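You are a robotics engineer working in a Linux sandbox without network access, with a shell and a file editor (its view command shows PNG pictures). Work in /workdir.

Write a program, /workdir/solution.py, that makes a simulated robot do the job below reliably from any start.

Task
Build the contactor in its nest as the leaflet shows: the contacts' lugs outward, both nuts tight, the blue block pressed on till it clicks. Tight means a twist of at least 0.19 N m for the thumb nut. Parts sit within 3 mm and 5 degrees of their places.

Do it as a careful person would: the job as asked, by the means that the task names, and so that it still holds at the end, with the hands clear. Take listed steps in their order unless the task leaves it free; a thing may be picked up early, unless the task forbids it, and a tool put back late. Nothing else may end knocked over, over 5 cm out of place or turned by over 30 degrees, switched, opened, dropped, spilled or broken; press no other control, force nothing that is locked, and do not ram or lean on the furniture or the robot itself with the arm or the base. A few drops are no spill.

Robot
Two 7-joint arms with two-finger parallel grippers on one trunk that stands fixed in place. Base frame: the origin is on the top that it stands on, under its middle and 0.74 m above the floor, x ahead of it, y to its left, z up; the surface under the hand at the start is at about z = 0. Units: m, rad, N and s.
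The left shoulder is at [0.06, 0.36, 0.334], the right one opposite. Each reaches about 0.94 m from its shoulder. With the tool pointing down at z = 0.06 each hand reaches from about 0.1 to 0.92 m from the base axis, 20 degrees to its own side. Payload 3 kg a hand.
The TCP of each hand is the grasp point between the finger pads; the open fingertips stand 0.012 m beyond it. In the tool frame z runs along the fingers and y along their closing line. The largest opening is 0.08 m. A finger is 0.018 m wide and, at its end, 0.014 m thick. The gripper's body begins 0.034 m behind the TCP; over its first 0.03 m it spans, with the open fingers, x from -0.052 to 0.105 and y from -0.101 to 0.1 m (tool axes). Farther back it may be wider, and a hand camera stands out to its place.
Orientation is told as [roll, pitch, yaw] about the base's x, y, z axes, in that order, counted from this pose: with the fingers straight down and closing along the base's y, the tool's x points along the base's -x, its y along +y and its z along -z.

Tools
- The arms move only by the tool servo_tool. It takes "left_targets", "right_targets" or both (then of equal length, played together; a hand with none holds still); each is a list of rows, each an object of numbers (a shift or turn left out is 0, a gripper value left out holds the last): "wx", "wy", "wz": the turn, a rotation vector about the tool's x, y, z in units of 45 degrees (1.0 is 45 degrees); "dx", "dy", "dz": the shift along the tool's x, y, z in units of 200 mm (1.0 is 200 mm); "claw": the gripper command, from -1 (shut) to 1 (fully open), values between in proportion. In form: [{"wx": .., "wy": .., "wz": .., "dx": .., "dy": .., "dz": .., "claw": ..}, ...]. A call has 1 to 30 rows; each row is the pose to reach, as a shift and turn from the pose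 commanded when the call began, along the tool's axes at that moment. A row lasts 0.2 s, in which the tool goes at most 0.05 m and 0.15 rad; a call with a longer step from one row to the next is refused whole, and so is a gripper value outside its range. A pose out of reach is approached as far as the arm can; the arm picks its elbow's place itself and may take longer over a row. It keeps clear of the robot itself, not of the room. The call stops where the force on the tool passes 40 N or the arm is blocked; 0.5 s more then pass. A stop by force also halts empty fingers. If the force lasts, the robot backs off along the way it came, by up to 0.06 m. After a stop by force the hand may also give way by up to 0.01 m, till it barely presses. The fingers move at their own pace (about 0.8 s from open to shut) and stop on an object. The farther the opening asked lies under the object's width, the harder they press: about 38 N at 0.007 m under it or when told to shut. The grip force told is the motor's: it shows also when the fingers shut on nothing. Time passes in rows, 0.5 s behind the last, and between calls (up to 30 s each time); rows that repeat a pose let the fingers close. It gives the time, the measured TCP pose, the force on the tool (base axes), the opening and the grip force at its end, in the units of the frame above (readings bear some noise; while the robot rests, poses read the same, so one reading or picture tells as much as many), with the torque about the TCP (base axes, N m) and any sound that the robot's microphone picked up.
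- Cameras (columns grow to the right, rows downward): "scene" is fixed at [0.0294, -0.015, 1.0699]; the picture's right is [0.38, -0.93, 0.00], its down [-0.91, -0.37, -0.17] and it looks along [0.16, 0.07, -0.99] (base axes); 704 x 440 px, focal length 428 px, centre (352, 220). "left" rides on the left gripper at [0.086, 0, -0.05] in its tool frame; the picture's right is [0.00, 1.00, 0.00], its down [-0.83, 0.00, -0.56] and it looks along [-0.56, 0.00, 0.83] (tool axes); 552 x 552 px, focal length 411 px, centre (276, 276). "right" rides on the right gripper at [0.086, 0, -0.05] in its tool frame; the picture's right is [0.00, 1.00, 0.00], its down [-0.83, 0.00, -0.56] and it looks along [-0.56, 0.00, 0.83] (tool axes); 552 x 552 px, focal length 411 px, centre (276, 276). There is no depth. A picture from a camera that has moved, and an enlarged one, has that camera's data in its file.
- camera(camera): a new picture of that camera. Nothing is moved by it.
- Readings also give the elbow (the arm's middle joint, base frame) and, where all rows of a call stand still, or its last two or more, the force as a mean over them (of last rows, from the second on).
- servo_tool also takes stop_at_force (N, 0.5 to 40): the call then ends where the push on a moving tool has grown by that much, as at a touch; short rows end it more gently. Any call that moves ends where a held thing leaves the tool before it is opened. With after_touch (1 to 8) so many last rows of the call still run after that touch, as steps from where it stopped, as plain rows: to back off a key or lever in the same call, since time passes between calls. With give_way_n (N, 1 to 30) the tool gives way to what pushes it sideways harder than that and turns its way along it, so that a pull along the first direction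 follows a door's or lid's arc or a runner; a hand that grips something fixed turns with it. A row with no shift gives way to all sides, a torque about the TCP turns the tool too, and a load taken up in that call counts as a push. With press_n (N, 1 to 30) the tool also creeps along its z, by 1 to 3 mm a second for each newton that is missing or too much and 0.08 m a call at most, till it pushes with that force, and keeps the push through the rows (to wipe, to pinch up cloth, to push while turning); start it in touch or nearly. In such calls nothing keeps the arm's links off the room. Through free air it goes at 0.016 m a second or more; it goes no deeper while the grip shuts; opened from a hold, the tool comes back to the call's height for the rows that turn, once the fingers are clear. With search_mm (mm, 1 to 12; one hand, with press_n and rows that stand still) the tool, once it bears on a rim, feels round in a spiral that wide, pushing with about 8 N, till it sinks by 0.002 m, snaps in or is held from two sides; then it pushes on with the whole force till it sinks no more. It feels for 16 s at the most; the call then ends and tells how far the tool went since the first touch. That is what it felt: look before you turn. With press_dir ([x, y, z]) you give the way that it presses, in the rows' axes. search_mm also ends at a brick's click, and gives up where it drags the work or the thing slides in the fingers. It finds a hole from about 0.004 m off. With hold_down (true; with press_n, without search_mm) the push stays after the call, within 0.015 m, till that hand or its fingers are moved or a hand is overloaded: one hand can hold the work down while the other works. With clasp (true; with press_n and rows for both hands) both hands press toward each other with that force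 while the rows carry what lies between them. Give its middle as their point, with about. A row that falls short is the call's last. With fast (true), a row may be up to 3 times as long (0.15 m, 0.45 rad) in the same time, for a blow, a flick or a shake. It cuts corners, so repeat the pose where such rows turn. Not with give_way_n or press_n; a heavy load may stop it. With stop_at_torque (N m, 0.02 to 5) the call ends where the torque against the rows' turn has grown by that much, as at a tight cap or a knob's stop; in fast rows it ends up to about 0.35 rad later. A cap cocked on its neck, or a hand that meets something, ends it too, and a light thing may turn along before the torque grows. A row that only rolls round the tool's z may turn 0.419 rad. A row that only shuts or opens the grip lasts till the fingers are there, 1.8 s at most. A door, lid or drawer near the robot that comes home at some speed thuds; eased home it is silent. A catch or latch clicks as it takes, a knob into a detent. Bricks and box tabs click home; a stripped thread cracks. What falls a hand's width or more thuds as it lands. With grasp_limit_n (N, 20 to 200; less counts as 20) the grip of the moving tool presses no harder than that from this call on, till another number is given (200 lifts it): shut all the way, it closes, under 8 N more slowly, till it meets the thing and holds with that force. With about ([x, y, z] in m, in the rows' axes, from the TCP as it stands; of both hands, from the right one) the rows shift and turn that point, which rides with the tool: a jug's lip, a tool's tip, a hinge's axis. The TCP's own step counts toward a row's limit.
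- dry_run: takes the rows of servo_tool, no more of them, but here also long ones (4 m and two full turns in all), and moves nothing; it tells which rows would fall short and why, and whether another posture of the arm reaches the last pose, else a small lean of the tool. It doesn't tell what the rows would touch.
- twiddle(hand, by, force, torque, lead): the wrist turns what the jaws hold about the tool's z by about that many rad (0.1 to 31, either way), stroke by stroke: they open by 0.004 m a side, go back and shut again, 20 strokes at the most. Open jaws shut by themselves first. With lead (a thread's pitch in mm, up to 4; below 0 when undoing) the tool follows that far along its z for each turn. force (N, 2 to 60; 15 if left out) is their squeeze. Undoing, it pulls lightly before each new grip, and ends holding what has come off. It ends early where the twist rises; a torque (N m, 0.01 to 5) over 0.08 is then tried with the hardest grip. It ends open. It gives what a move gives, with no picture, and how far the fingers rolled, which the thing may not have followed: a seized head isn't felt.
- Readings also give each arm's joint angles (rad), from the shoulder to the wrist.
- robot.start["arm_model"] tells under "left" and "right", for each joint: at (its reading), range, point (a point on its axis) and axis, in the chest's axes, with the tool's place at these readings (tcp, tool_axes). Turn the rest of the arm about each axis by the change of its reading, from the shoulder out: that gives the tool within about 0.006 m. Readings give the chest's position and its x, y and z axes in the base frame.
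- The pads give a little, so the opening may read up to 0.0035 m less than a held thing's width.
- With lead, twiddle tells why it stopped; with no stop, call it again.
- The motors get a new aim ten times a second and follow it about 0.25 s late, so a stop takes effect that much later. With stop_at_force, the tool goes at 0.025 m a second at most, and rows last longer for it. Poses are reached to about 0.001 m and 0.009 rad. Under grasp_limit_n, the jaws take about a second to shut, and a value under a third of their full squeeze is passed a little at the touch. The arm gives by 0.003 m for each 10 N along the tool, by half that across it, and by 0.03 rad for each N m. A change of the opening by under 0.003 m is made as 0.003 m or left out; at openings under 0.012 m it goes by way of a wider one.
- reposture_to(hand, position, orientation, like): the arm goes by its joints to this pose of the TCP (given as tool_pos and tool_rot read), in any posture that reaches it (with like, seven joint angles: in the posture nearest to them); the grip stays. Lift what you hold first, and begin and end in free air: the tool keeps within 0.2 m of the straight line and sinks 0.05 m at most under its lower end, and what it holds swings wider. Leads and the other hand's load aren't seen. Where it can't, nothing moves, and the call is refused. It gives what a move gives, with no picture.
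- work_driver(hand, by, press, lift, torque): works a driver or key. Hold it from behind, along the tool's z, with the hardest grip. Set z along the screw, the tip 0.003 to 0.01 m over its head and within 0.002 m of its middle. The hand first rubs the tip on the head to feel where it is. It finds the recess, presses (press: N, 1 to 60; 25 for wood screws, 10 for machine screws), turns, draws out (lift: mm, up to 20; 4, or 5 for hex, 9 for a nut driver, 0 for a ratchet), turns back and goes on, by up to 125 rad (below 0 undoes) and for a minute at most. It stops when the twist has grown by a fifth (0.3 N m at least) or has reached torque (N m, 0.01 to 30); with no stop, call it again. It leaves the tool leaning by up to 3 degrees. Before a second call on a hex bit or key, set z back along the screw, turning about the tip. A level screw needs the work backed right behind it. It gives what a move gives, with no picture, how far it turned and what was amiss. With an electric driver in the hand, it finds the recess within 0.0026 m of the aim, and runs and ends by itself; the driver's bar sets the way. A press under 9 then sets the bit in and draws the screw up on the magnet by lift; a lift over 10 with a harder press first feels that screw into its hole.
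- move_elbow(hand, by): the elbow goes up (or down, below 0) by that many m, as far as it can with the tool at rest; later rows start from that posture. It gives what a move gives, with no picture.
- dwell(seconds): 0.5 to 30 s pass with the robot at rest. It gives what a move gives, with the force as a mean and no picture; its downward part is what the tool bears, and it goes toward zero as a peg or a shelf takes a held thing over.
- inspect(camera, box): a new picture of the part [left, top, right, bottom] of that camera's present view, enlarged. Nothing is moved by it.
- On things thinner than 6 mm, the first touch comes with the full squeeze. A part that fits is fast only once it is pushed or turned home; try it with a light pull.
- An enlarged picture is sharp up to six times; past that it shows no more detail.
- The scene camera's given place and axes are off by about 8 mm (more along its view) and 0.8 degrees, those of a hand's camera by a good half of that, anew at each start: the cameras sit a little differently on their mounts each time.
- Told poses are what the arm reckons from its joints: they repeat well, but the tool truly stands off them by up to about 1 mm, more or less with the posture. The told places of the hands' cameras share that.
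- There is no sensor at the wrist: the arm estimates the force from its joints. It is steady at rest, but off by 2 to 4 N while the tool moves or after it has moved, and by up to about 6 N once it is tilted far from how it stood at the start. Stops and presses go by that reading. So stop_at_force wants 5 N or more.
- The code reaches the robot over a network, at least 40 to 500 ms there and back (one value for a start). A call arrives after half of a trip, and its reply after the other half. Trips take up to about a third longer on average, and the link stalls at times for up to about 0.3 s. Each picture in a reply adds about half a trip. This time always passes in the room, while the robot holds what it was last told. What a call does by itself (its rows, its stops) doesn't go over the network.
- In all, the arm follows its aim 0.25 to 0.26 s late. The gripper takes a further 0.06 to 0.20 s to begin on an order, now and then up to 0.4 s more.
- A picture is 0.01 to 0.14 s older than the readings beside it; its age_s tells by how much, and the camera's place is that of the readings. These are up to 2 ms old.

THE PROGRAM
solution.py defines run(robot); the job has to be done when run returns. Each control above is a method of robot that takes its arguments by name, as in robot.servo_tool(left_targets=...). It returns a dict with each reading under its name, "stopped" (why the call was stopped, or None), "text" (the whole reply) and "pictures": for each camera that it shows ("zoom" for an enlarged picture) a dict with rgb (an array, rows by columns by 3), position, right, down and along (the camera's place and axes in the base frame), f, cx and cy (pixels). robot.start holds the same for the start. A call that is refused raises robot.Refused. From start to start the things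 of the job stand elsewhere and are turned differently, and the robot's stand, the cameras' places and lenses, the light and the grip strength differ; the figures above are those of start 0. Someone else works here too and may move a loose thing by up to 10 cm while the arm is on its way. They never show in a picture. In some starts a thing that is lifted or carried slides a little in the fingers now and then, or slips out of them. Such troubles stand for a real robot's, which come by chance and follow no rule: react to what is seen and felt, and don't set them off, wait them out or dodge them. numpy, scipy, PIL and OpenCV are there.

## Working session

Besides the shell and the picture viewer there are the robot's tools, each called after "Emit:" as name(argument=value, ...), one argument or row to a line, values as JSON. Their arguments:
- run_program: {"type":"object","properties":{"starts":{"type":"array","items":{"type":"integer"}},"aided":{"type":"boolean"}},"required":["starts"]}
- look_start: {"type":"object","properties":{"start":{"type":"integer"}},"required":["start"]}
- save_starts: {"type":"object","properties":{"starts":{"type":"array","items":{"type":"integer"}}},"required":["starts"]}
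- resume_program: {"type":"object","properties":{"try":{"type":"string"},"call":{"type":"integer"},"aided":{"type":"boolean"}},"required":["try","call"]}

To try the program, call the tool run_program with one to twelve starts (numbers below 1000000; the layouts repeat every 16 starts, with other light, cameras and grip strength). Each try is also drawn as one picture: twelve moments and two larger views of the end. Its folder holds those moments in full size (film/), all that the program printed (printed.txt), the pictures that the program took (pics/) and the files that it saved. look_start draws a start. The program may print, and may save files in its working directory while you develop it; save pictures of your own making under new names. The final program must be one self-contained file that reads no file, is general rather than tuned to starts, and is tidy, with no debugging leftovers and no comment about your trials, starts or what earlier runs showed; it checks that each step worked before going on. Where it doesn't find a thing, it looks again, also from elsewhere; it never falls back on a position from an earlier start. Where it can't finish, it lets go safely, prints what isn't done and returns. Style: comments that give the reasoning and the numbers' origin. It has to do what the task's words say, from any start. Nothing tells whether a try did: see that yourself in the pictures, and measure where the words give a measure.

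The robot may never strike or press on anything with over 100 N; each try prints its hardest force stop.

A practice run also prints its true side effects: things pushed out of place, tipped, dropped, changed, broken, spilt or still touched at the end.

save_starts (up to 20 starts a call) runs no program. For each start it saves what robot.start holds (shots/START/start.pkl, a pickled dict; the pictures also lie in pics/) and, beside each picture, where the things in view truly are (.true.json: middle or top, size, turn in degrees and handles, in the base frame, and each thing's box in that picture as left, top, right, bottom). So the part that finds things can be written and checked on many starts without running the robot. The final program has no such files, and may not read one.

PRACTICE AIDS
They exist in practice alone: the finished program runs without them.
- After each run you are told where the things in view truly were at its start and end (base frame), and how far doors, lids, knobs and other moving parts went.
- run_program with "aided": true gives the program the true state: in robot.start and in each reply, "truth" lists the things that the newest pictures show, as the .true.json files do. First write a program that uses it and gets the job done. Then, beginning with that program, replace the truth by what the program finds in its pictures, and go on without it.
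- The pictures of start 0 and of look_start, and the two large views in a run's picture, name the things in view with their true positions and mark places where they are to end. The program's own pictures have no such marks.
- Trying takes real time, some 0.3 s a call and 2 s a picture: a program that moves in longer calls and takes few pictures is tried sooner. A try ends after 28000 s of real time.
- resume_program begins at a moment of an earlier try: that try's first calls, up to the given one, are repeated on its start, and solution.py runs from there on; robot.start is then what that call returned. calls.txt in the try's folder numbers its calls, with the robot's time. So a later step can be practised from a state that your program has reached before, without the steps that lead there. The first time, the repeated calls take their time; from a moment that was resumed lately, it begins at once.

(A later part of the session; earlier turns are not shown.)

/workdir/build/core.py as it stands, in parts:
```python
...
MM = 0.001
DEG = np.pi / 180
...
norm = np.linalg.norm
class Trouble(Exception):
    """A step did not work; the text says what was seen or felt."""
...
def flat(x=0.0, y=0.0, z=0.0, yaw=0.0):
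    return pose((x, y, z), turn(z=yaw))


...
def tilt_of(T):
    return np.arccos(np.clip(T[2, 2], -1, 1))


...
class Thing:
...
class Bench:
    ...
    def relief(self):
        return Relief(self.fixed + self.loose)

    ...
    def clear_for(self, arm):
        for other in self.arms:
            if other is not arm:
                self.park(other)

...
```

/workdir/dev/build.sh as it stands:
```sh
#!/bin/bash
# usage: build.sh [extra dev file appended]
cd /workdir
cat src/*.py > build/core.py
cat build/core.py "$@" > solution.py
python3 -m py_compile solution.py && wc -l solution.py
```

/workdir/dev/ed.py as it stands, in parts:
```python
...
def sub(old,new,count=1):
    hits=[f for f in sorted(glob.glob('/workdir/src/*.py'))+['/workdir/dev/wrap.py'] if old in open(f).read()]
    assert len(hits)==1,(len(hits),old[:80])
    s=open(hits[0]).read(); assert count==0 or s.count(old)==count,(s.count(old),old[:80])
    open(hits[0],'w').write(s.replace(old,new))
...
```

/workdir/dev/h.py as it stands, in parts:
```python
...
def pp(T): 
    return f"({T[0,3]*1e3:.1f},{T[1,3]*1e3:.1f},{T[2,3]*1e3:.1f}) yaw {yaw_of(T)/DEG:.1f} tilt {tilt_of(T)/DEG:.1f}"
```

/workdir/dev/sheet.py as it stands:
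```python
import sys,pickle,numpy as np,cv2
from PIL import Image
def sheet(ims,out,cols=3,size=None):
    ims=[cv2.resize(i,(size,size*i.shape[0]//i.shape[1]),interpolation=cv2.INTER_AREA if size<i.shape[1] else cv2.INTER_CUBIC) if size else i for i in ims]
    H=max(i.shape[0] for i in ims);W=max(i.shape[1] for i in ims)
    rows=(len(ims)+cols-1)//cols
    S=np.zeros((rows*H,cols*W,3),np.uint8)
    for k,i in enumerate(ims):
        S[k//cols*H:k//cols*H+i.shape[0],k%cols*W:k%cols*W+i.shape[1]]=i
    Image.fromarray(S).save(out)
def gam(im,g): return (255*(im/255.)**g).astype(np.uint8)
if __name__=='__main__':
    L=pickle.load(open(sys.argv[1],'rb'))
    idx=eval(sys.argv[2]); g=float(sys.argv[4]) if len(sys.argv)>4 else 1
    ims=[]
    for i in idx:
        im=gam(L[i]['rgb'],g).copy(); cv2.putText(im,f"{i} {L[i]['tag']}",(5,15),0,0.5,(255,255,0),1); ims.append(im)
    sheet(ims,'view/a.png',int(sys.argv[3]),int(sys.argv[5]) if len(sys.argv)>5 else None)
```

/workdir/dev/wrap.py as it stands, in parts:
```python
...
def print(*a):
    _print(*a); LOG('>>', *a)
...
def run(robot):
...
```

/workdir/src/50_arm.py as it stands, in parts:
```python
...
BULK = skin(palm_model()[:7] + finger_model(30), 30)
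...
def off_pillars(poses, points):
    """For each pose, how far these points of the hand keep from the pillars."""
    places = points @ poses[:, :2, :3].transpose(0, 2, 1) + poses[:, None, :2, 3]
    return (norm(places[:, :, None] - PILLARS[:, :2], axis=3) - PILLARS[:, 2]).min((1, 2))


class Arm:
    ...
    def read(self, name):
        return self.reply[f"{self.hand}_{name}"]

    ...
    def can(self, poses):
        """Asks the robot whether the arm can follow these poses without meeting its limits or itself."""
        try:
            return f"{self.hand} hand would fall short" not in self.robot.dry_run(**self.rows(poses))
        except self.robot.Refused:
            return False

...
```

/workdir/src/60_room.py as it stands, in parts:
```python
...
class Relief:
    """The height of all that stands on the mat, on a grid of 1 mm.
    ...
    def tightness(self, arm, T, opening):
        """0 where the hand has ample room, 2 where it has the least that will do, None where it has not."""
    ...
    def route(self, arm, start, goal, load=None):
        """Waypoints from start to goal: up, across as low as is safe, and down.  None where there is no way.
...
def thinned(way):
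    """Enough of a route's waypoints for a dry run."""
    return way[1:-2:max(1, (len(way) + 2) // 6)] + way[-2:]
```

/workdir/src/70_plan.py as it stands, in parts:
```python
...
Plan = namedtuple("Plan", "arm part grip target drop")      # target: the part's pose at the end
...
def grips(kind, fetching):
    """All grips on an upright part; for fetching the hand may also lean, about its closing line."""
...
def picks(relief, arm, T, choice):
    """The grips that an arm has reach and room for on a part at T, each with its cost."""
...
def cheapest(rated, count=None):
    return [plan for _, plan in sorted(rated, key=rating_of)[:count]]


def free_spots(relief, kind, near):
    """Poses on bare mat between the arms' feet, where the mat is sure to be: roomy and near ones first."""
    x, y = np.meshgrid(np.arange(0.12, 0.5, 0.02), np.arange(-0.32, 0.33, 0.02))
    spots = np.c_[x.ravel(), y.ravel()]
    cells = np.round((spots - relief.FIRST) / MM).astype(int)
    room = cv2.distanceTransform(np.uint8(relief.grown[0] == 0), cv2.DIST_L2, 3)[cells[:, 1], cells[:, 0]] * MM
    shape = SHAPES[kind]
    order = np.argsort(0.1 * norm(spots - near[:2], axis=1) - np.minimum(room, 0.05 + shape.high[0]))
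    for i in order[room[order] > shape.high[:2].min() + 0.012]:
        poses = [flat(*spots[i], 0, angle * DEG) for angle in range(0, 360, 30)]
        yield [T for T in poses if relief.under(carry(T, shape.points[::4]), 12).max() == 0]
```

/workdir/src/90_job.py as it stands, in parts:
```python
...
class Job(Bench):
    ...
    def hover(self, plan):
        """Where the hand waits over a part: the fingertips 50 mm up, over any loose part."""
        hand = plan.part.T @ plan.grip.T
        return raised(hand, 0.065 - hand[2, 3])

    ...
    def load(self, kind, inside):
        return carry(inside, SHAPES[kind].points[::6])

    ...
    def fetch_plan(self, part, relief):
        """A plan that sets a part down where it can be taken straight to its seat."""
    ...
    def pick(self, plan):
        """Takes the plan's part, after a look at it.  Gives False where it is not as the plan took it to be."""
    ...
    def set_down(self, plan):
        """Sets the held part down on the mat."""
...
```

```bash
cd /workdir && cat src/90_job.py; cat dev/wrap.py dev/opt.py dev/ed.py dev/h.py dev/ov.py dev/t_near.py
```

```text
# ----------------------------------------------------------------- the job

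class Job(Bench):
    def __init__(self, robot):
        super().__init__(robot)
        self.plan = None        # the plan whose part is in the fingers
        self.inside = None      # that part's pose in the hand's frame
        self.sureness = None    # how well the first picture bore that pose out

    # -- planning

    def open_seats(self, step):
        seats = [self.frame.T @ flat(x * MM, y * MM, z * MM, yaw * DEG) for x, y, z, yaw in step.seats]
        taken = [part.seat[:3, 3] for part in self.placed if part.kind == step.kind]
        return [seat for seat in seats if all(norm(seat[:3, 3] - place) > 0.01 for place in taken)]

    def relief_for(self, step, others=()):
        """The bench as it will be at the end of a step, but for that step's own parts."""
        built = [Thing(earlier.kind, seat) for earlier in STEPS[:STEPS.index(step)] for seat in self.open_seats(earlier)]
        return Relief([*self.fixed, *built, *others])

    def hover(self, plan):
        """Where the hand waits over a part: the fingertips 50 mm up, over any loose part."""
        hand = plan.part.T @ plan.grip.T
        return raised(hand, 0.065 - hand[2, 3])

    def offer(self, plan):
        """Where the hand first holds a part over its target."""
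        on_frame = plan.target[2, 3] > 6 * MM
        return raised(plan.target @ plan.grip.T, (STEP_OF[plan.part.kind].entry + 14 if on_frame else 25) * MM)

    def load(self, kind, inside):
        return carry(inside, SHAPES[kind].points[::6])

    def workable(self, plan, relief):
        """Tries the whole of a plan in a dry run."""
        arm, hover, offer = plan.arm, self.hover(plan), self.offer(plan)
        self.clear_for(arm)
        there = relief.route(arm, arm.aim, hover)
        over = there and relief.route(arm, hover, offer, self.load(plan.part.kind, inv(plan.grip.T)))
        return over and arm.can([*thinned(there), plan.part.T @ plan.grip.T, hover, *thinned(over), plan.target @ plan.grip.T])

    def choose(self, rated, relief, count=30):
        """The cheapest plan that its arm can carry out; changing arms costs a little."""
        plans = cheapest(((cost + 0.7 * plan.arm.parked, plan) for cost, plan in rated), count)
        for arm in dict.fromkeys(plan.arm for plan in plans):
            for plan in plans:
                if plan.arm is arm and self.workable(plan, relief):
                    return plan
        return None

    def fetch_plan(self, part, relief):
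        """A plan that sets a part down where it can be taken straight to its seat."""
        step = STEP_OF[part.kind]
        others = [other for other in self.loose if other is not part]
        without, later = Relief(self.fixed + others), self.relief_for(step, others)
        seats = self.open_seats(step)
        rated = [(cost + 0.7 * arm.parked, (arm, grip)) for arm in self.arms
                 for cost, grip in picks(relief, arm, part.T, grips(part.kind, True))]
        if not rated:
            return None

        @lru_cache(None)
        def worth(place):
            ahead = Thing(part.kind, np.frombuffer(place).reshape(4, 4))
            return min((cost for arm in self.arms for cost, _ in direct_plans(later, arm, ahead, seats)), default=99)

        spots = [T for poses in itertools.islice(free_spots(without, part.kind, part.T[:3, 3]), 0, 120, 4) for T in poses]
        for arm, grip in cheapest(rated, 100):
            hover = self.hover(Plan(arm, part, grip, None, 0))
            self.clear_for(arm)
            there = relief.route(arm, arm.aim, hover)
            if there is None or not arm.can([*thinned(there), part.T @ grip.T]):
                continue
            plans = ((cost + worth(T.tobytes()) + 0.3 * abs(wrap(yaw_of(T) - yaw_of(part.T))), Plan(arm, part, grip, T, 0))
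                     for T in spots for cost, _ in picks(without, arm, T, [grip]))
            plan = self.choose(itertools.islice((pair for pair in plans if pair[0] < 99), 30), relief, 8)
            if plan:
                return plan
        return None

    # -- handling

    def pick(self, plan):
        """Takes the plan's part, after a look at it.  Gives False where it is not as the plan took it to be."""
        arm, part, grip = plan.arm, plan.part, plan.grip
        planned = part.T
        if not self.travel(arm, self.hover(plan), grip.opening):
            raise Trouble(f"no clear way to the {part.kind}")
        for _ in range(3):
            view = arm.look()
            self.note(view)
            hand = part.T @ grip.T
            if (part not in self.loose or norm(untwist(inv(planned) @ part.T) / spread(8, 8, 8, 8, 8, 8)) > 1
                    or self.relief().tightness(arm, hand, grip.opening) is None):
                return False
            goal = arm.corrected(arm.seen(view), hand)
            sideways = norm(goal[:2, 3] - arm.aim[:2, 3])
            arm.move([raised(goal, max(0.0, part.shape.high[2] + 0.018 - hand[2, 3]))])
            if sideways < 3 * MM:
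                break
        stopped = arm.feel(goal, 4 * MM)
        if stopped and arm.aim[2, 3] - goal[2, 3] > 2 * MM:
            raise Trouble(f"the fingers met something over the {part.kind}: {stopped}")
        arm.grip(0)
        self.loose.remove(part)
        self.plan, self.inside, self.sureness = plan, inv(grip.T), None
        if abs(arm.opening - grip.width + 1) > 4:
            raise Trouble(f"the fingers closed to {arm.opening:.1f} mm on the {part.kind}, not to {grip.width}")
        arm.rise(0.04, 0.015)
        self.held(arm.look())
        return True

    def held(self, view):
        """Measures how the part lies in the fingers; gives it as a thing in that view."""
        hand, kind, others = view.arm.seen(view), self.plan.part.kind, self.assembly
        part = Thing(kind, hand @ self.inside)
        if len(view.visible(part, others)) < 0.4 * len(view.visible(part, ())):
            return part
        # Once the pads have squared it up, it can only slide between them and swing about the closing line.
        free = spread(1.5, 0.2, 1.5, 0.2, 2, 0.4) if self.sureness else spread(2, 1, 1.5, 0.7, 2, 2.5)
        free = np.kron(np.eye(2), abs(self.inside[:3, :3].T)) @ free
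        free[5] *= bool(PERIODS[kind])
        fit([view], {part: free}, others, (1.5, 1, 0.7, 0.5, 0.4))
        sureness = support(view, part, others)
        if sureness < (self.sureness or 0.9) - 0.1:
            slips = [twist((x * MM, 0, z * MM, 0, swing * DEG, 0)) for x in np.arange(-12, 12.1, 1.5)
                     for z in np.arange(-13.5, 4.6, 1.5) for swing in range(-32, 33, 4)]
            poses = [hand @ slip @ self.inside for slip in slips]
            for i in np.argsort(-scan(view, part, poses, others))[:6]:
                trial = Thing(kind, poses[i])
                fit([view], {trial: free}, others, (1.5, 1, 0.7, 0.5, 0.4))
                if support(view, trial, others) > sureness + 0.05:
                    part, sureness = trial, support(view, trial, others)
        if sureness < 0.35:
            raise Trouble(f"the {kind} is not to be seen in the fingers")
        self.inside, self.sureness = inv(hand) @ part.T, self.sureness or sureness
        return part

    def bring(self, plan):
        if not self.travel(plan.arm, self.offer(plan), load=self.load(plan.part.kind, self.inside)):
            raise Trouble(f"no clear way with the {plan.part.kind}")

    def let_go(self):
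        arm = self.plan.arm
        arm.grip(release(self.plan.grip))
        height, self.plan = self.offer(self.plan)[2, 3] + 0.015 - arm.aim[2, 3], None
        arm.rise(height, 0.015)

    def set_down(self, plan):
        """Sets the held part down on the mat."""
        arm = plan.arm
        self.bring(plan)
        view = arm.look()
        part = self.held(view)
        self.note(view, [part])
        if self.relief().under(carry(plan.target, part.shape.points), 4).max() > 0:
            raise Trouble(f"the spot for the {part.kind} is no longer free")
        goal = arm.corrected(arm.seen(view), plan.target @ inv(self.inside))
        arm.move([raised(goal, 6 * MM)])
        arm.feel(raised(goal, -1.5 * MM))
        self.let_go()
        self.loose.append(Thing(part.kind, plan.target))
        self.note(arm.look())

    def seat_of(self, plan):
        """The plan's seat, shifted with the part that bears it."""
        bases = [part for part in self.placed if part.kind == STEP_OF[plan.part.kind].base]
        if not bases:
            return plan.target
        base = min(bases, key=lambda part: norm(part.T[:3, 3] - plan.target[:3, 3]))
        return flat(*base.T[:3, 3], yaw_of(base.T)) @ inv(base.seat) @ plan.target

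    def compare(self, plan):
        """Looks; gives the hand's pose, and the pose that would seat its part."""
        view = plan.arm.look()
        self.register(view, [Thing(plan.part.kind, plan.arm.seen(view) @ self.inside)])
        self.held(view)
        return plan.arm.seen(view), self.seat_of(plan) @ inv(self.inside)

    def line_up(self, plan, heights):
        """Comes down over the seat by stages, correcting at each; gives the aim that will seat the part."""
        arm = plan.arm
        for height in heights:
            now, wanted = self.compare(plan)
            goal = arm.corrected(now, wanted)
            miss = norm((wanted @ self.inside - now @ self.inside)[:2, 3]), norm(untwist(inv(now) @ wanted)[3:])
            if now[2, 3] - wanted[2, 3] < heights[-1] + 1.5 * MM and miss[0] < 0.75 * MM and miss[1] < 0.7 * DEG:
                break
            arm.move([raised(goal, height)], stride=0.01)
        return goal

    def insert(self, plan):
        """Lowers the held part onto its seat, till it is there by touch and by sight."""
        arm, step = plan.arm, STEP_OF[plan.part.kind]
        over = (step.entry + 2.5) * MM
        for attempt in range(4):
            goal = self.line_up(plan, [over + 5 * MM] * (attempt == 0) + [over] * 4)
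            stopped = arm.feel(raised(goal, plan.drop or -1 * MM))
            now, wanted = self.compare(plan)
            left = now[2, 3] - wanted[2, 3] - plan.drop
            if left < 1.5 * MM or step.kind in ("nut", "block"):
                return
            print(f"the {step.kind} stopped {left / MM:.1f} mm over its seat; lining it up again")
            arm.rise(over - plan.drop - left, 5 * MM)
        raise Trouble(f"the {step.kind} does not go down onto its seat")

    def check(self, plan):
        """Looks whether a part that was let go sits in its seat, and books it."""
        view = plan.arm.look()
        part = Thing(plan.part.kind, self.seat_of(plan))
        self.register(view, [Thing(part.kind, part.T)])
        fit([view], {part: spread(1, 1, 1.5, 2, 2, 2 * bool(PERIODS[part.kind]))}, self.assembly)
        part.seat = plan.target
        off = untwist(inv(plan.target) @ part.T)
        sureness = support(view, part, self.assembly)
        print(part.kind, "sits", np.round(off / spread(1, 1, 1, 1, 1, 1), 1), round(sureness, 2))
        self.placed.append(part)

    def tighten(self, plan):
        for _ in range(4):
            reply = plan.arm.reply = self.robot.twiddle(hand=plan.arm.hand, by=31, force=15, torque=0.3, lead=0.8)
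            print(reply["text"])
            if reply["stopped"]:
                break
        plan.arm.aim = plan.arm.told()

    def press(self, plan):
        plan.arm.servo([plan.arm.aim] * 15, press_n=30)
        print(plan.arm.reply["text"])

    def build_in(self, plan):
        self.bring(plan)
        self.insert(plan)
        if plan.part.kind == "nut":
            self.tighten(plan)
        if plan.part.kind == "block":
            self.press(plan)
        self.let_go()
        self.check(plan)

    # -- the order of work

    def advance(self, step):
        """Does one thing toward a step: builds a part in, or fetches one nearer."""
        parts = [part for part in self.loose if part.kind == step.kind]
        if not parts:
            if not self.search([step.kind]):
                raise Trouble(f"no {step.kind} is to be seen on the mat")
            return
        relief, seats = self.relief(), self.open_seats(step)
        plan = self.choose((pair for arm in self.arms for part in parts for pair in direct_plans(relief, arm, part, seats)), relief)
        if plan:
            if self.pick(plan):
                self.build_in(plan)
        elif not any(self.fetch(part) for part in parts):
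            raise Trouble(f"no {step.kind} can be taken from where it lies")

    def fetch(self, part):
        plan = self.fetch_plan(part, self.relief())
        if plan and self.pick(plan):
            self.set_down(plan)
        return plan is not None

    def make_room(self):
        """Fetches away the parts that the growing contactor would hem in."""
        for part in list(self.loose):
            step = STEP_OF[part.kind]
            if part in self.loose and STEPS.index(step) > 3 and norm(part.T[:2, 3] - self.frame.T[:2, 3]) < 0.22:
                later = self.relief_for(step, [part])
                if not any(any(picks(later, arm, part.T, grips(part.kind, False))) for arm in self.arms):
                    self.fetch(part)

    def work(self):
        if not self.frame:
            self.take_stock()
            self.make_room()
        for step in STEPS:
            while self.open_seats(step):
                self.advance(step)
        for arm in self.arms:
            self.park(arm)


def run(robot):
    Job(robot).work()


# ======================= DEV WRAPPER (not part of the final program) =======================
import pickle, time, traceback, os, sys
DEV = dict(resume=None, stop=None)
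class Proxy:
    def __init__(s, r): s._r = r; s.n = 0; s.start = r.start; s.Refused = r.Refused; s.pics = 2
    def __getattr__(s, k):
        f = getattr(s._r, k)
        def g(**kw):
            s.n += 1
            r = f(**kw)
            if k in ('camera', 'inspect'): s.pics += 1
            if r.get('stopped'): LOG(f'   [{k} stopped: {r["stopped"][:90]}]')
            for key in r:
                if 'sound' in key.lower() or 'hear' in key.lower(): LOG('   [sound]', key, r[key])
            if k == 'dry_run':
                bad = [v for kk, v in r.items() if 'fall short' in kk]
                if bad: LOG('   [dry]', str(bad[0])[:95])
            return r
        return g
P = None; _log = None; REC = []
def LOG(*a):
    _log.write(f'{P.n:4d} ' + ' '.join(str(x) for x in a) + '\n'); _log.flush()
_print = print
def print(*a):
    _print(*a); LOG('>>', *a)
def f6(T): return ' '.join(f'{v:.1f}' for v in untwist(T) / spread(1, 1, 1, 1, 1, 1))
def p3(T): return f'({T[0,3]*1e3:.0f},{T[1,3]*1e3:.0f},{T[2,3]*1e3:.0f}) {yaw_of(T)/DEG:.0f}d' + (f' tilt {tilt_of(T)/DEG:.0f}' if tilt_of(T) > 0.03 else '')
def hook(cls, name, after=None, before=None):
    f = getattr(cls, name)
    def g(self, *a, **k):
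        if before: before(self, *a, **k)
        r = f(self, *a, **k)
        if after: after(self, r, *a, **k)
        return r
    setattr(cls, name, g)
def rec(job, view, extra=(), tag=''):
    REC.append(dict(call=view.call, pic=view.pic, hand=view.arm.hand, T=view.T, tag=tag, opening=view.arm.opening, fingers=view.fingers[0].T,
                    things=[(t.kind, t.T) for t in [*extra, *job.fixed, *job.loose]], n=len(extra)))
def _v(arm, view, *a): view.call = P.n; view.pic = P.pics
hook(Arm, 'view', _v)
hook(Bench, 'gauge', lambda j, r, arm: LOG('gauge', arm.hand, f6(arm.mount), 'frame', f6(j.frame.T), 'nest', f6(inv(j.frame.T) @ j.nest.T)))
hook(Bench, 'take_stock', lambda j, r: LOG('stock', 'leaflet', p3(j.leaflet.T), 'missing', dict(j.missing()), len(j.loose), [(t.kind, p3(t.T)) for t in j.loose]))
def _n0(j, view, *a): j._before = list(j.loose)
def _n1(j, r, view, *a):
    for t in j._before:
        if t not in j.loose: LOG('   gone', t.kind, p3(t.T), 'pic', view.pic)
    for t in j.loose:
        if t not in j._before: LOG('   new', t.kind, p3(t.T), 'pic', view.pic)
    rec(j, view, tag='note')
hook(Bench, 'note', _n1, _n0)
def _held(j, part, view):
    LOG('   held', f6(j.inside @ j.plan.grip.T), 'sup %.2f open %.1f pic %d' % (support(view, part, j.assembly), view.arm.opening, view.pic)); rec(j, view, [part], 'held')
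hook(Job, 'held', _held)
hook(Bench, 'register', lambda j, r, view, held=(): (rec(j, view, held, 'reg'), setattr(j, '_sup', support(view, j.frame, [*j.assembly, *held]))))
hook(Job, 'compare', lambda j, r, plan: LOG('      off', f6(inv(r[1] @ j.inside) @ r[0] @ j.inside), 'frame sup %.2f' % j._sup, 'F', plan.arm.read('wrist_force')))
hook(Job, 'pick', before=lambda j, p: LOG('PICK', p.part.kind, p.arm.hand, p3(p.part.T), 'w', p.grip.width, 'hand', p3(p.part.T @ p.grip.T), '->',
     p3(inv(j.frame.T) @ p.target) if p.target[2, 3] > 0.006 else 'MAT ' + p3(p.target), 'drop', p.drop))
def checkpoint(j, *a):
    if j.plan: return
    state = dict(arms=[{k: v for k, v in a.__dict__.items() if k != 'robot'} for a in j.arms], 
                 **{k: [{kk: vv for kk, vv in t.__dict__.items() if kk != 'shape'} for t in (getattr(j, k) if k in ('loose', 'placed') else [getattr(j, k)])] for k in ('frame', 'nest', 'leaflet', 'loose', 'placed')})
    for a in state['arms']: a['reply'] = {k: v for k, v in a['reply'].items() if k != 'pictures'}
    os.makedirs('state', exist_ok=True); pickle.dump(state, open(f'state/{P.n}.pkl', 'wb')); LOG('checkpoint', 'cpu %.0f' % time.process_time())
    if DEV['stop'] and DEV['stop'](j): raise SystemExit
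hook(Job, 'advance', before=checkpoint)
hook(Job, 'make_room', before=checkpoint)
def restore(j, state):
    for a, d in zip(j.arms, state['arms']): a.__dict__.update(d)
    def thing(d):
        t = Thing(d['kind'], d['T']); t.__dict__.update(d); return t
    for k in ('frame', 'nest', 'leaflet'): setattr(j, k, thing(state[k][0]))
    for k in ('loose', 'placed'): setattr(j, k, [thing(d) for d in state[k]])
def run(robot):
    global P, _log
    P = Proxy(robot); _log = open('dev.log', 'w'); t0 = time.time()
    if DEV['resume']:
        P.start = pickle.load(open('/workdir/shots/0/start.pkl', 'rb'))
    job = Job(P)
    if DEV['resume']: restore(job, pickle.load(open(DEV['resume'], 'rb')))
    try: job.work()
    except SystemExit: pass
    except Exception: print(''.join(l for l in traceback.format_exc().splitlines(True)[-14:] if '~~' not in l and 'f(self' not in l and ', in g' not in l))
    pickle.dump(REC, open('rec.pkl', 'wb')); LOG('END real %.0f cpu %.0f' % (time.time() - t0, time.process_time()))
DEV['resume']='/workdir/runs/011_start7/state/128.pkl'
import glob
def sub(old,new,count=1):
    hits=[f for f in sorted(glob.glob('/workdir/src/*.py'))+['/workdir/dev/wrap.py'] if old in open(f).read()]
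    assert len(hits)==1,(len(hits),old[:80])
    s=open(hits[0]).read(); assert count==0 or s.count(old)==count,(s.count(old),old[:80])
    open(hits[0],'w').write(s.replace(old,new))
def block(start,end,new):
    "replaces from start up to (not including) end"
    hits=[f for f in sorted(glob.glob('/workdir/src/*.py'))+['/workdir/dev/wrap.py'] if start in open(f).read()]
    assert len(hits)==1,(len(hits),start)
    s=open(hits[0]).read(); assert s.count(start)==1,start; i=s.index(start); j=s.index(end,i+len(start)) if end else len(s)
    open(hits[0],'w').write(s[:i]+new+s[j:])
# dev helper: loads the current sources
import glob,sys,pickle,json,time,os
sys.path.insert(0,'/workdir/dev')
for _f in sorted(glob.glob('/workdir/src/*.py')): exec(compile(open(_f).read(),_f,'exec'))
from sheet import sheet,gam
from PIL import Image
np.set_printoptions(precision=3,suppress=True,linewidth=200)
def loadpic(path):
    p=json.load(open(path[:-4]+'.json')); p['rgb']=np.array(Image.open(path).convert('RGB')); return p
def draw(view,things,others=(),im=None,k=1,col=(255,0,255)):
    if im is None: im=cv2.resize(gam(view.rgb,0.7),None,fx=k,fy=k,interpolation=cv2.INTER_CUBIC)
    for t in things:
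        keep=view.visible(t,[*things,*others])
        if len(keep):
            _,px,_=view.traces(t.shape,t.T,keep)
            for p in ((px+0.5)*k-0.5).round().astype(int):
                if 0<=p[0]<im.shape[1] and 0<=p[1]<im.shape[0]: im[p[1],p[0]]=col
    return im
def pp(T): 
    return f"({T[0,3]*1e3:.1f},{T[1,3]*1e3:.1f},{T[2,3]*1e3:.1f}) yaw {yaw_of(T)/DEG:.1f} tilt {tilt_of(T)/DEG:.1f}"
# overlay: ov.py RUN pic[,pic..] [zoom] [cols] [crop x0,y0,x1,y1]
exec(open('/workdir/dev/h.py').read())
run=glob.glob('/workdir/runs/'+sys.argv[1]+'*')[0]; REC=pickle.load(open(run+'/rec.pkl','rb'))
k=float(sys.argv[3]) if len(sys.argv)>3 else 1; ims=[]
for n in eval('['+sys.argv[2]+']'):
    f=sorted(glob.glob(f'{run}/pics/*.png'),key=lambda f:int(os.path.basename(f).split('_')[0]))[n]; v=View(loadpic(f)); rs=[r for r in REC if r['pic']==n]
    im=cv2.resize(gam(v.rgb,0.7),None,fx=k,fy=k,interpolation=cv2.INTER_CUBIC)
    if rs and 'zoom' not in f:
        r=rs[-1]; v.T=r['T']; v.fingers=[Thing('fingers',r['fingers'],finger_shape(round(r['opening'])))]
        th=[Thing(*t) for t in r['things']]
        draw(v,th[r['n']:],th,im,k,(255,255,0)); draw(v,th[:r['n']],th,im,k,(255,0,255))
    if len(sys.argv)>5:
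        a,b,c,d=(int(x*k) for x in eval(sys.argv[5])); im=im[b:d,a:c].copy()
    cv2.putText(im,str(n),(5,15),0,0.5,(255,255,255),1); ims.append(im)
sheet(ims,'/workdir/view/a.png',int(sys.argv[4]) if len(sys.argv)>4 else min(3,len(ims)))
exec(open('/workdir/dev/h.py').read())
class R: start=pickle.load(open('/workdir/shots/5/start.pkl','rb'))
arms=[Arm(R,h) for h in ('left','right')]
KN={'magnet coil':'coil','return spring':'spring','contact carrier':'carrier','contact bridge':'bridge','terminal rail':'rail','fixed contact':'contact','arc chute':'chute','thumb nut':'nut','auxiliary block':'block'}
for s in range(16):
    th=[Thing(KN[t['name']],flat(*t['centre'][:2],0,t['yaw']*DEG)) for t in json.load(open(f'shots/{s}/pics/000_scene.true.json'))['things']]
    rel=Relief(th)
    for t in th:
        r=sorted([(c,a.hand[0],g) for a in arms for c,g in picks(rel,a,t.T,grips(t.kind,True))],key=rating_of)
        if not r or r[0][0]>3.5: print(s,t.kind,pp(t.T)[:14],len(r),[(round(float(c),1),h,g.width,round(tilt_of(g.T)/DEG),round(float(off_pillars((t.T@g.T)[None],BULK)[0])*1e3+97)) for c,h,g in r[:3]])
```

View /workdir/start0/pics/000_scene.png

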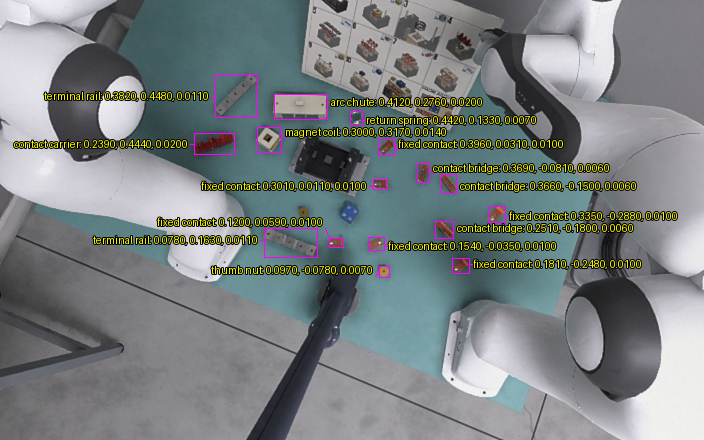

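```bash
cd /workdir && ls runs; ls view | head -80; cat runs/013*/dev.log 2>/dev/null | tail -20; cat runs/011*/dev.log | tail -40; python3 dev/t_near.py
```

```text
002_start1
003_start7
004_start7
005_start7
006_start7
007_start9
008_start7
009_start12
009_start5
009_start6
010_start7
011_start7
012_start7
013_start7
a.png
b.png
m0.png
m1.png
m2.png
m3.png
 120    held 0.4 -0.8 -0.3 0.3 0.0 -0.2 sup 0.92 open 21.2 pic 38
 123    held 0.4 -0.9 -0.3 -0.2 0.0 -0.1 sup 0.90 open 21.2 pic 39
 128 checkpoint cpu 15
 129 PICK coil right (291,212,-0) 29d w 42 hand (294,206,34) -61d -> (-0,-0,12) -90d drop 0.0
 139    held -0.4 0.4 -0.8 -0.0 -0.4 -0.2 sup 0.94 open 41.6 pic 43
 142    held -0.3 -0.3 0.8 2.6 -0.1 0.7 sup 0.59 open 41.3 pic 44
 142       off 0.3 -3.3 48.4 2.3 -0.0 1.2 frame sup 0.81 F [1.4, 1.4, -0.1]
 144    held 0.1 -1.6 -2.9 -3.9 -1.2 -0.3 sup 0.78 open 41.3 pic 45
 144       off 0.9 -1.0 38.2 -6.3 -1.1 -0.8 frame sup 0.82 F [-0.8, 0.5, -1.9]
 146    held 0.1 -1.5 -2.9 -3.9 -1.3 -0.3 sup 0.74 open 41.3 pic 46
 146       off 0.1 0.1 35.9 -0.2 -0.0 0.1 frame sup 0.83 F [-0.6, -1.3, -1.2]
 148 >> ast):
  File "solution.py", line 1518, in run
    try: job.work()
         ~~~~~~~~^^
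  File "solution.py", line 1430, in work
    self.advance(step)
    ~~~~~~~~~~~~^^^^^^
  File "solution.py", line 1470, in g
    r = f(self, *a, **k)
  File "solution.py", line 1405, in advance
    self.build_in(plan)
    ~~~~~~~~~~~~~^^^^^^
  File "solution.py", line 1384, in build_in
    self.insert(plan)
    ~~~~~~~~~~~^^^^^^
  File "solution.py", line 1350, in insert
    now, wanted = self.compare(plan)
                  ~~~~~~~~~~~~^^^^^^
  File "solution.py", line 1470, in g
    r = f(self, *a, **k)
  File "solution.py", line 1327, in compare
    part = self.held(view)
  File "solution.py", line 1470, in g
    r = f(self, *a, **k)
  File "solution.py", line 1286, in held
    raise Trouble(f"the {kind} is not to be seen in the fingers")
<run_path>.Trouble: the coil is not to be seen in the fingers

 148 END real 148 cpu 16
0 carrier (239.0,444.0,0 36 [(4.1, 'l', 73.8, 40, 150), (4.1, 'l', 73.8, 30, 132), (4.3, 'l', 17.8, 40, 133)]
1 contact (208.0,-404.0, 3 [(5.3, 'r', 20.8, 48, 111), (6.2, 'r', 20.8, 55, 125), (6.3, 'r', 20.8, 60, 133)]
3 bridge (217.0,-407.0, 10 [(3.7, 'r', 15.8, 48, 131), (4.0, 'r', 15.8, 40, 128), (4.1, 'r', 15.8, 48, 142)]
4 contact (191.0,-314.0, 3 [(5.4, 'l', 2.9, 27, 104), (10.2, 'l', 2.9, 48, 98), (10.2, 'r', 2.9, 48, 98)]
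5 spring (106.0,-236.0, 18 [(4.2, 'l', 31.6, 27, 107), (4.8, 'l', 31.6, 27, 106), (5.8, 'r', 31.6, 55, 114)]
7 spring (144.0,272.0,0 1 [(8.3, 'r', 31.6, 27, 100)]
8 carrier (181.0,353.0,0 8 [(7.2, 'l', 17.8, 48, 110), (7.6, 'l', 5, 55, 115), (7.8, 'l', 5, 60, 115)]
14 spring (192.0,367.0,0 0 []
```

```bash
cd /workdir && cat > dev/t.py <<'EOF'
exec(open('/workdir/dev/h.py').read())
class R: start=pickle.load(open('/workdir/shots/5/start.pkl','rb'))
arms=[Arm(R,h) for h in ('left','right')]
KN={'magnet coil':'coil','return spring':'spring','contact carrier':'carrier','contact bridge':'bridge','terminal rail':'rail','fixed contact':'contact','arc chute':'chute','thumb nut':'nut','auxiliary block':'block'}
for s,kind,xy in ((14,'spring',(192,367)),(7,'spring',(144,272)),(4,'contact',(191,-314)),(8,'carrier',(181,353))):
    th=[Thing(KN[t['name']],flat(*t['centre'][:2],0,t['yaw']*DEG)) for t in json.load(open(f'shots/{s}/pics/000_scene.true.json'))['things']]
    t=min(th,key=lambda t:norm(t.T[:2,3]-np.array(xy)*MM))
    print(s,pp(t.T),[(o.kind,pp(o.T)[:16]) for o in th if o is not t and norm(o.T[:2,3]-t.T[:2,3])<0.2])
    for name,rel in (('all',Relief(th)),('alone',Relief([t]))):
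        r=sorted([(c,a.hand[0],g) for a in arms for c,g in picks(rel,a,t.T,grips(t.kind,True))],key=rating_of)
        print('  ',name,len(r),[(round(float(c),1),h,g.width,round(tilt_of(g.T)/DEG),round(float(off_pillars((t.T@g.T)[None],BULK)[0])*1e3+97)) for c,h,g in r[:5]])
EOF
python3 dev/t.py
```

```text
14 (192.0,367.0,0.0) yaw 1.0 tilt 0.0 [('carrier', '(273.0,288.0,0.0'), ('bridge', '(200.0,211.0,0.0'), ('rail', '(276.0,483.0,0.0'), ('rail', '(326.0,375.0,0.0')]
   all 0 []
   alone 17 [(3.0, 'r', 31.6, 27, 110), (4.6, 'r', 31.6, 27, 106), (5.7, 'l', 31.6, 55, 117), (5.8, 'l', 31.6, 55, 114), (5.8, 'l', 31.6, 55, 113)]
7 (144.0,272.0,0.0) yaw 133.0 tilt 0.0 [('coil', '(290.0,213.0,0.0'), ('carrier', '(138.0,170.0,0.0'), ('rail', '(262.0,373.0,0.0'), ('contact', '(150.0,97.0,0.0)')]
   all 1 [(8.3, 'r', 31.6, 27, 100)]
   alone 10 [(7.3, 'r', 31.6, 27, 100), (7.5, 'l', 31.6, 55, 107), (7.5, 'r', 31.6, 55, 107), (9.3, 'l', 31.6, 55, 103), (9.3, 'r', 31.6, 55, 103)]
4 (191.0,-314.0,0.0) yaw -128.0 tilt 0.0 [('bridge', '(224.0,-189.0,0.'), ('bridge', '(246.0,-261.0,0.'), ('nut', '(86.0,-197.0,0.0')]
   all 3 [(5.4, 'l', 2.9, 27, 104), (10.2, 'l', 2.9, 48, 98), (10.2, 'r', 2.9, 48, 98)]
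   alone 7 [(3.9, 'l', 2.9, 55, 111), (3.9, 'r', 2.9, 55, 111), (5.4, 'l', 2.9, 27, 104), (6.1, 'l', 2.9, 60, 113), (6.1, 'r', 2.9, 60, 113)]
8 (181.0,353.0,0.0) yaw 121.0 tilt 0.0 [('coil', '(240.0,226.0,0.0')]
   all 8 [(7.2, 'l', 17.8, 48, 110), (7.6, 'l', 5, 55, 115), (7.8, 'l', 5, 60, 115), (8.5, 'l', 5, 48, 110), (10.1, 'r', 17.8, 48, 110)]
   alone 13 [(5.0, 'l', 17.8, 55, 114), (5.0, 'r', 17.8, 55, 114), (5.2, 'l', 17.8, 48, 110), (6.2, 'l', 17.8, 60, 115), (6.2, 'r', 17.8, 60, 115)]
```

```bash
cd /workdir && cat > dev/t.py <<'EOF'
exec(open('/workdir/dev/ed.py').read())
sub('''    def fetch_plan(self, part, relief):
        """A plan that sets a part down where it can be taken straight to its seat."""''','''    def fetch_plan(self, part, relief, clear_of=None):
        """A plan that sets a part down where it can be taken straight to its seat, well away from clear_of."""''')
sub('''        spots = [T for poses in itertools.islice(free_spots(without, part.kind, part.T[:3, 3]), 0, 120, 4) for T in poses]
''','''        spots = [T for poses in itertools.islice(free_spots(without, part.kind, part.T[:3, 3], clear_of), 0, 120, 4)
                 for T in poses]
''')
sub('''def free_spots(relief, kind, near):''','''def free_spots(relief, kind, near, clear_of):''')
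sub('''    spots = np.c_[x.ravel(), y.ravel()]
''','''    spots = np.c_[x.ravel(), y.ravel()]
    if clear_of:        # a leaning hand takes up to 0.25 m of room
        spots = spots[norm(spots - clear_of.T[:2, 3], axis=1) > 0.27]
''')
sub('''        elif not any(self.fetch(part) for part in parts):
            raise Trouble(f"no {step.kind} can be taken from where it lies")

    def fetch(self, part):
        plan = self.fetch_plan(part, self.relief())
        if plan and self.pick(plan):
            self.set_down(plan)
        return plan is not None
''','''        elif not any(self.fetch(part) for part in parts) and not any(self.unblock(part) for part in parts):
            raise Trouble(f"no {step.kind} can be taken from where it lies")

    def fetch(self, part, clear_of=None):
        plan = self.fetch_plan(part, self.relief(), clear_of)
        if plan and self.pick(plan):
            self.set_down(plan)
        return plan is not None

    def unblock(self, part):
        """Fetches away a neighbour that stands in the way of a good grip on a part."""
        alone = Relief([*self.fixed, part])
        neighbours = {other: Relief([other]) for other in self.loose
                      if other is not part and norm(other.T[:2, 3] - part.T[:2, 3]) < 0.3}
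        rated = []
        for arm in self.arms:
            for cost, grip in picks(alone, arm, part.T, grips(part.kind, True)):
                blockers = [other for other, relief in neighbours.items()
                            if relief.tightness(arm, part.T @ grip.T, grip.opening) is None]
                rated += [(cost + len(blockers), (arm, grip, blockers))] * bool(blockers)
        return any(self.reaches(arm, part, grip, alone) and any(self.fetch(other, part) for other in blockers)
                   for arm, grip, blockers in cheapest(rated, 12))
''')
sub('''            hover = self.hover(Plan(arm, part, grip, None, 0))
            self.clear_for(arm)
            there = relief.route(arm, arm.aim, hover)
            if there is None or not arm.can([*thinned(there), part.T @ grip.T]):
                continue
''','''            if not self.reaches(arm, part, grip, relief):
                continue
''')
sub('''    def workable(self, plan, relief):''','''    def reaches(self, arm, part, grip, relief):
        """Tries a grip on a part in a dry run."""
        self.clear_for(arm)
        there = relief.route(arm, arm.aim, self.hover(Plan(arm, part, grip, None, 0)))
        return there and arm.can([*thinned(there), part.T @ grip.T])

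    def workable(self, plan, relief):''')
EOF
python3 dev/t.py && dev/build.sh dev/wrap.py dev/opt.py
```

```text
1575 solution.py
```

Emit:
resume_program(
  try="011_start7",
  call=128,
  aided=true,
)

```text
start 7: the program ran to its end; ended at 704 s after 413 calls; force stops 0; side effects: ct bridge1 is still touched; picture: runs/014_start7/film.png
truly, at the start (base frame, m): magnet coil middle [0.29, 0.213, 0.014], turned 29.0 degrees; return spring middle [0.144, 0.272, 0.007], turned 133.0 degrees; contact carrier middle [0.138, 0.17, 0.02], turned 20.0 degrees; contact bridge middle [0.191, -0.173, 0.006], turned 18.0 degrees; contact bridge middle [0.459, -0.131, 0.006], turned -51.0 degrees; contact bridge middle [0.444, 0.089, 0.006], turned 93.0 degrees; terminal rail middle [0.262, 0.373, 0.011], turned -90.0 degrees; fixed contact middle [0.201, -0.01, 0.01], turned -168.0 degrees; fixed contact middle [0.507, -0.352, 0.01], turned -89.0 degrees; fixed contact middle [0.445, 0.017, 0.01], turned -165.0 degrees; terminal rail middle [0.416, 0.394, 0.011], turned -160.0 degrees; fixed contact middle [0.387, -0.165, 0.01], turned 0.0 degrees; fixed contact middle [0.384, 0.069, 0.01], turned 1.0 degrees; fixed contact middle [0.15, 0.097, 0.01], turned 130.0 degrees; arc chute middle [0.439, 0.185, 0.02], turned -78.0 degrees; thumb nut middle [0.213, -0.102, 0.007], turned -96.0 degrees
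truly, at the end (base frame, m): magnet coil middle [0.301, 0.051, 0.026], turned 0.0 degrees; return spring middle [0.3, 0.05, 0.047], turned 166.0 degrees; contact carrier middle [0.3, 0.05, 0.074], turned 90.0 degrees; contact bridge middle [0.3, 0.02, 0.089], turned 89.0 degrees; contact bridge middle [0.301, 0.08, 0.102], turned -90.0 degrees; contact bridge middle [0.3, 0.065, 0.086], turned 89.0 degrees; terminal rail middle [0.27, 0.05, 0.077], turned -90.0 degrees; fixed contact middle [0.269, 0.02, 0.086], turned -90.0 degrees; fixed contact middle [0.27, 0.08, 0.086], turned -90.0 degrees; fixed contact middle [0.269, 0.05, 0.086], turned -90.0 degrees; terminal rail middle [0.33, 0.05, 0.077], turned -90.0 degrees; fixed contact middle [0.331, 0.02, 0.086], turned 91.0 degrees; fixed contact middle [0.331, 0.079, 0.086], turned 90.0 degrees; arc chute middle [0.421, 0.261, 0.02], turned -90.0 degrees; thumb nut middle [0.213, -0.102, 0.007], turned -96.0 degrees; thumb nut middle [0.394, -0.074, 0.007], turned 47.0 degrees
coil sits [ 0.6  0.2  0.7  0.2 -0.   0.2] 0.94
spring sits [ 0.3 -0.7  0.8  1.1 -0.7 -0. ] 0.64
carrier sits [-0.2 -0.1  0.8 -0.   0.3  0. ] 0.83
rail sits [-0.2 -0.1 -0.1 -0.2  0.1 -0.1] 0.85
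rail sits [-0.3  0.3  0.2  0.3 -0.  -0.1] 0.81
contact sits [-0.4 -0.8 -0.1  0.3 -0.3  0.8] 0.87
contact sits [-0.3 -0.1  0.4  0.5 -1.1  0.3] 0.79
contact sits [ 0.7  0.6  0.4 -0.4  1.1  0.2] 0.85
contact sits [-1.   0.1  0.8 -0.2  1.5 -0.2] 0.88
contact sits [-0.3  0.6  0.1  0.5  0.3 -0.2] 0.79
contact sits [-0.3 -0.2  0.1 -0.1 -1.  -0.1] 0.91
bridge sits [-0.2 -0.3  0.4  0.  -0.1 -1. ] 0.92
bridge sits [ 1.3  0.9 -0.   0.  -2.3  2.2] 0.41
the bridge stopped 6.7 mm over its seat; lining it up again
the bridge stopped 6.6 mm over its seat; lining it up again
the bridge stopped 6.7 mm over its seat; lining it up again
the bridge stopped 6.5 mm over its seat; lining it up again
  File "solution.py", line 1483, in work
    self.advance(step)
  File "solution.py", line 1444, in advance
    self.build_in(plan)
  File "solution.py", line 1423, in build_in
    self.insert(plan)
  File "solution.py", line 1395, in insert
    raise Trouble(f"the {step.kind} does not go down onto its seat")
<run_path>.Trouble: the bridge does not go down onto its seat
```

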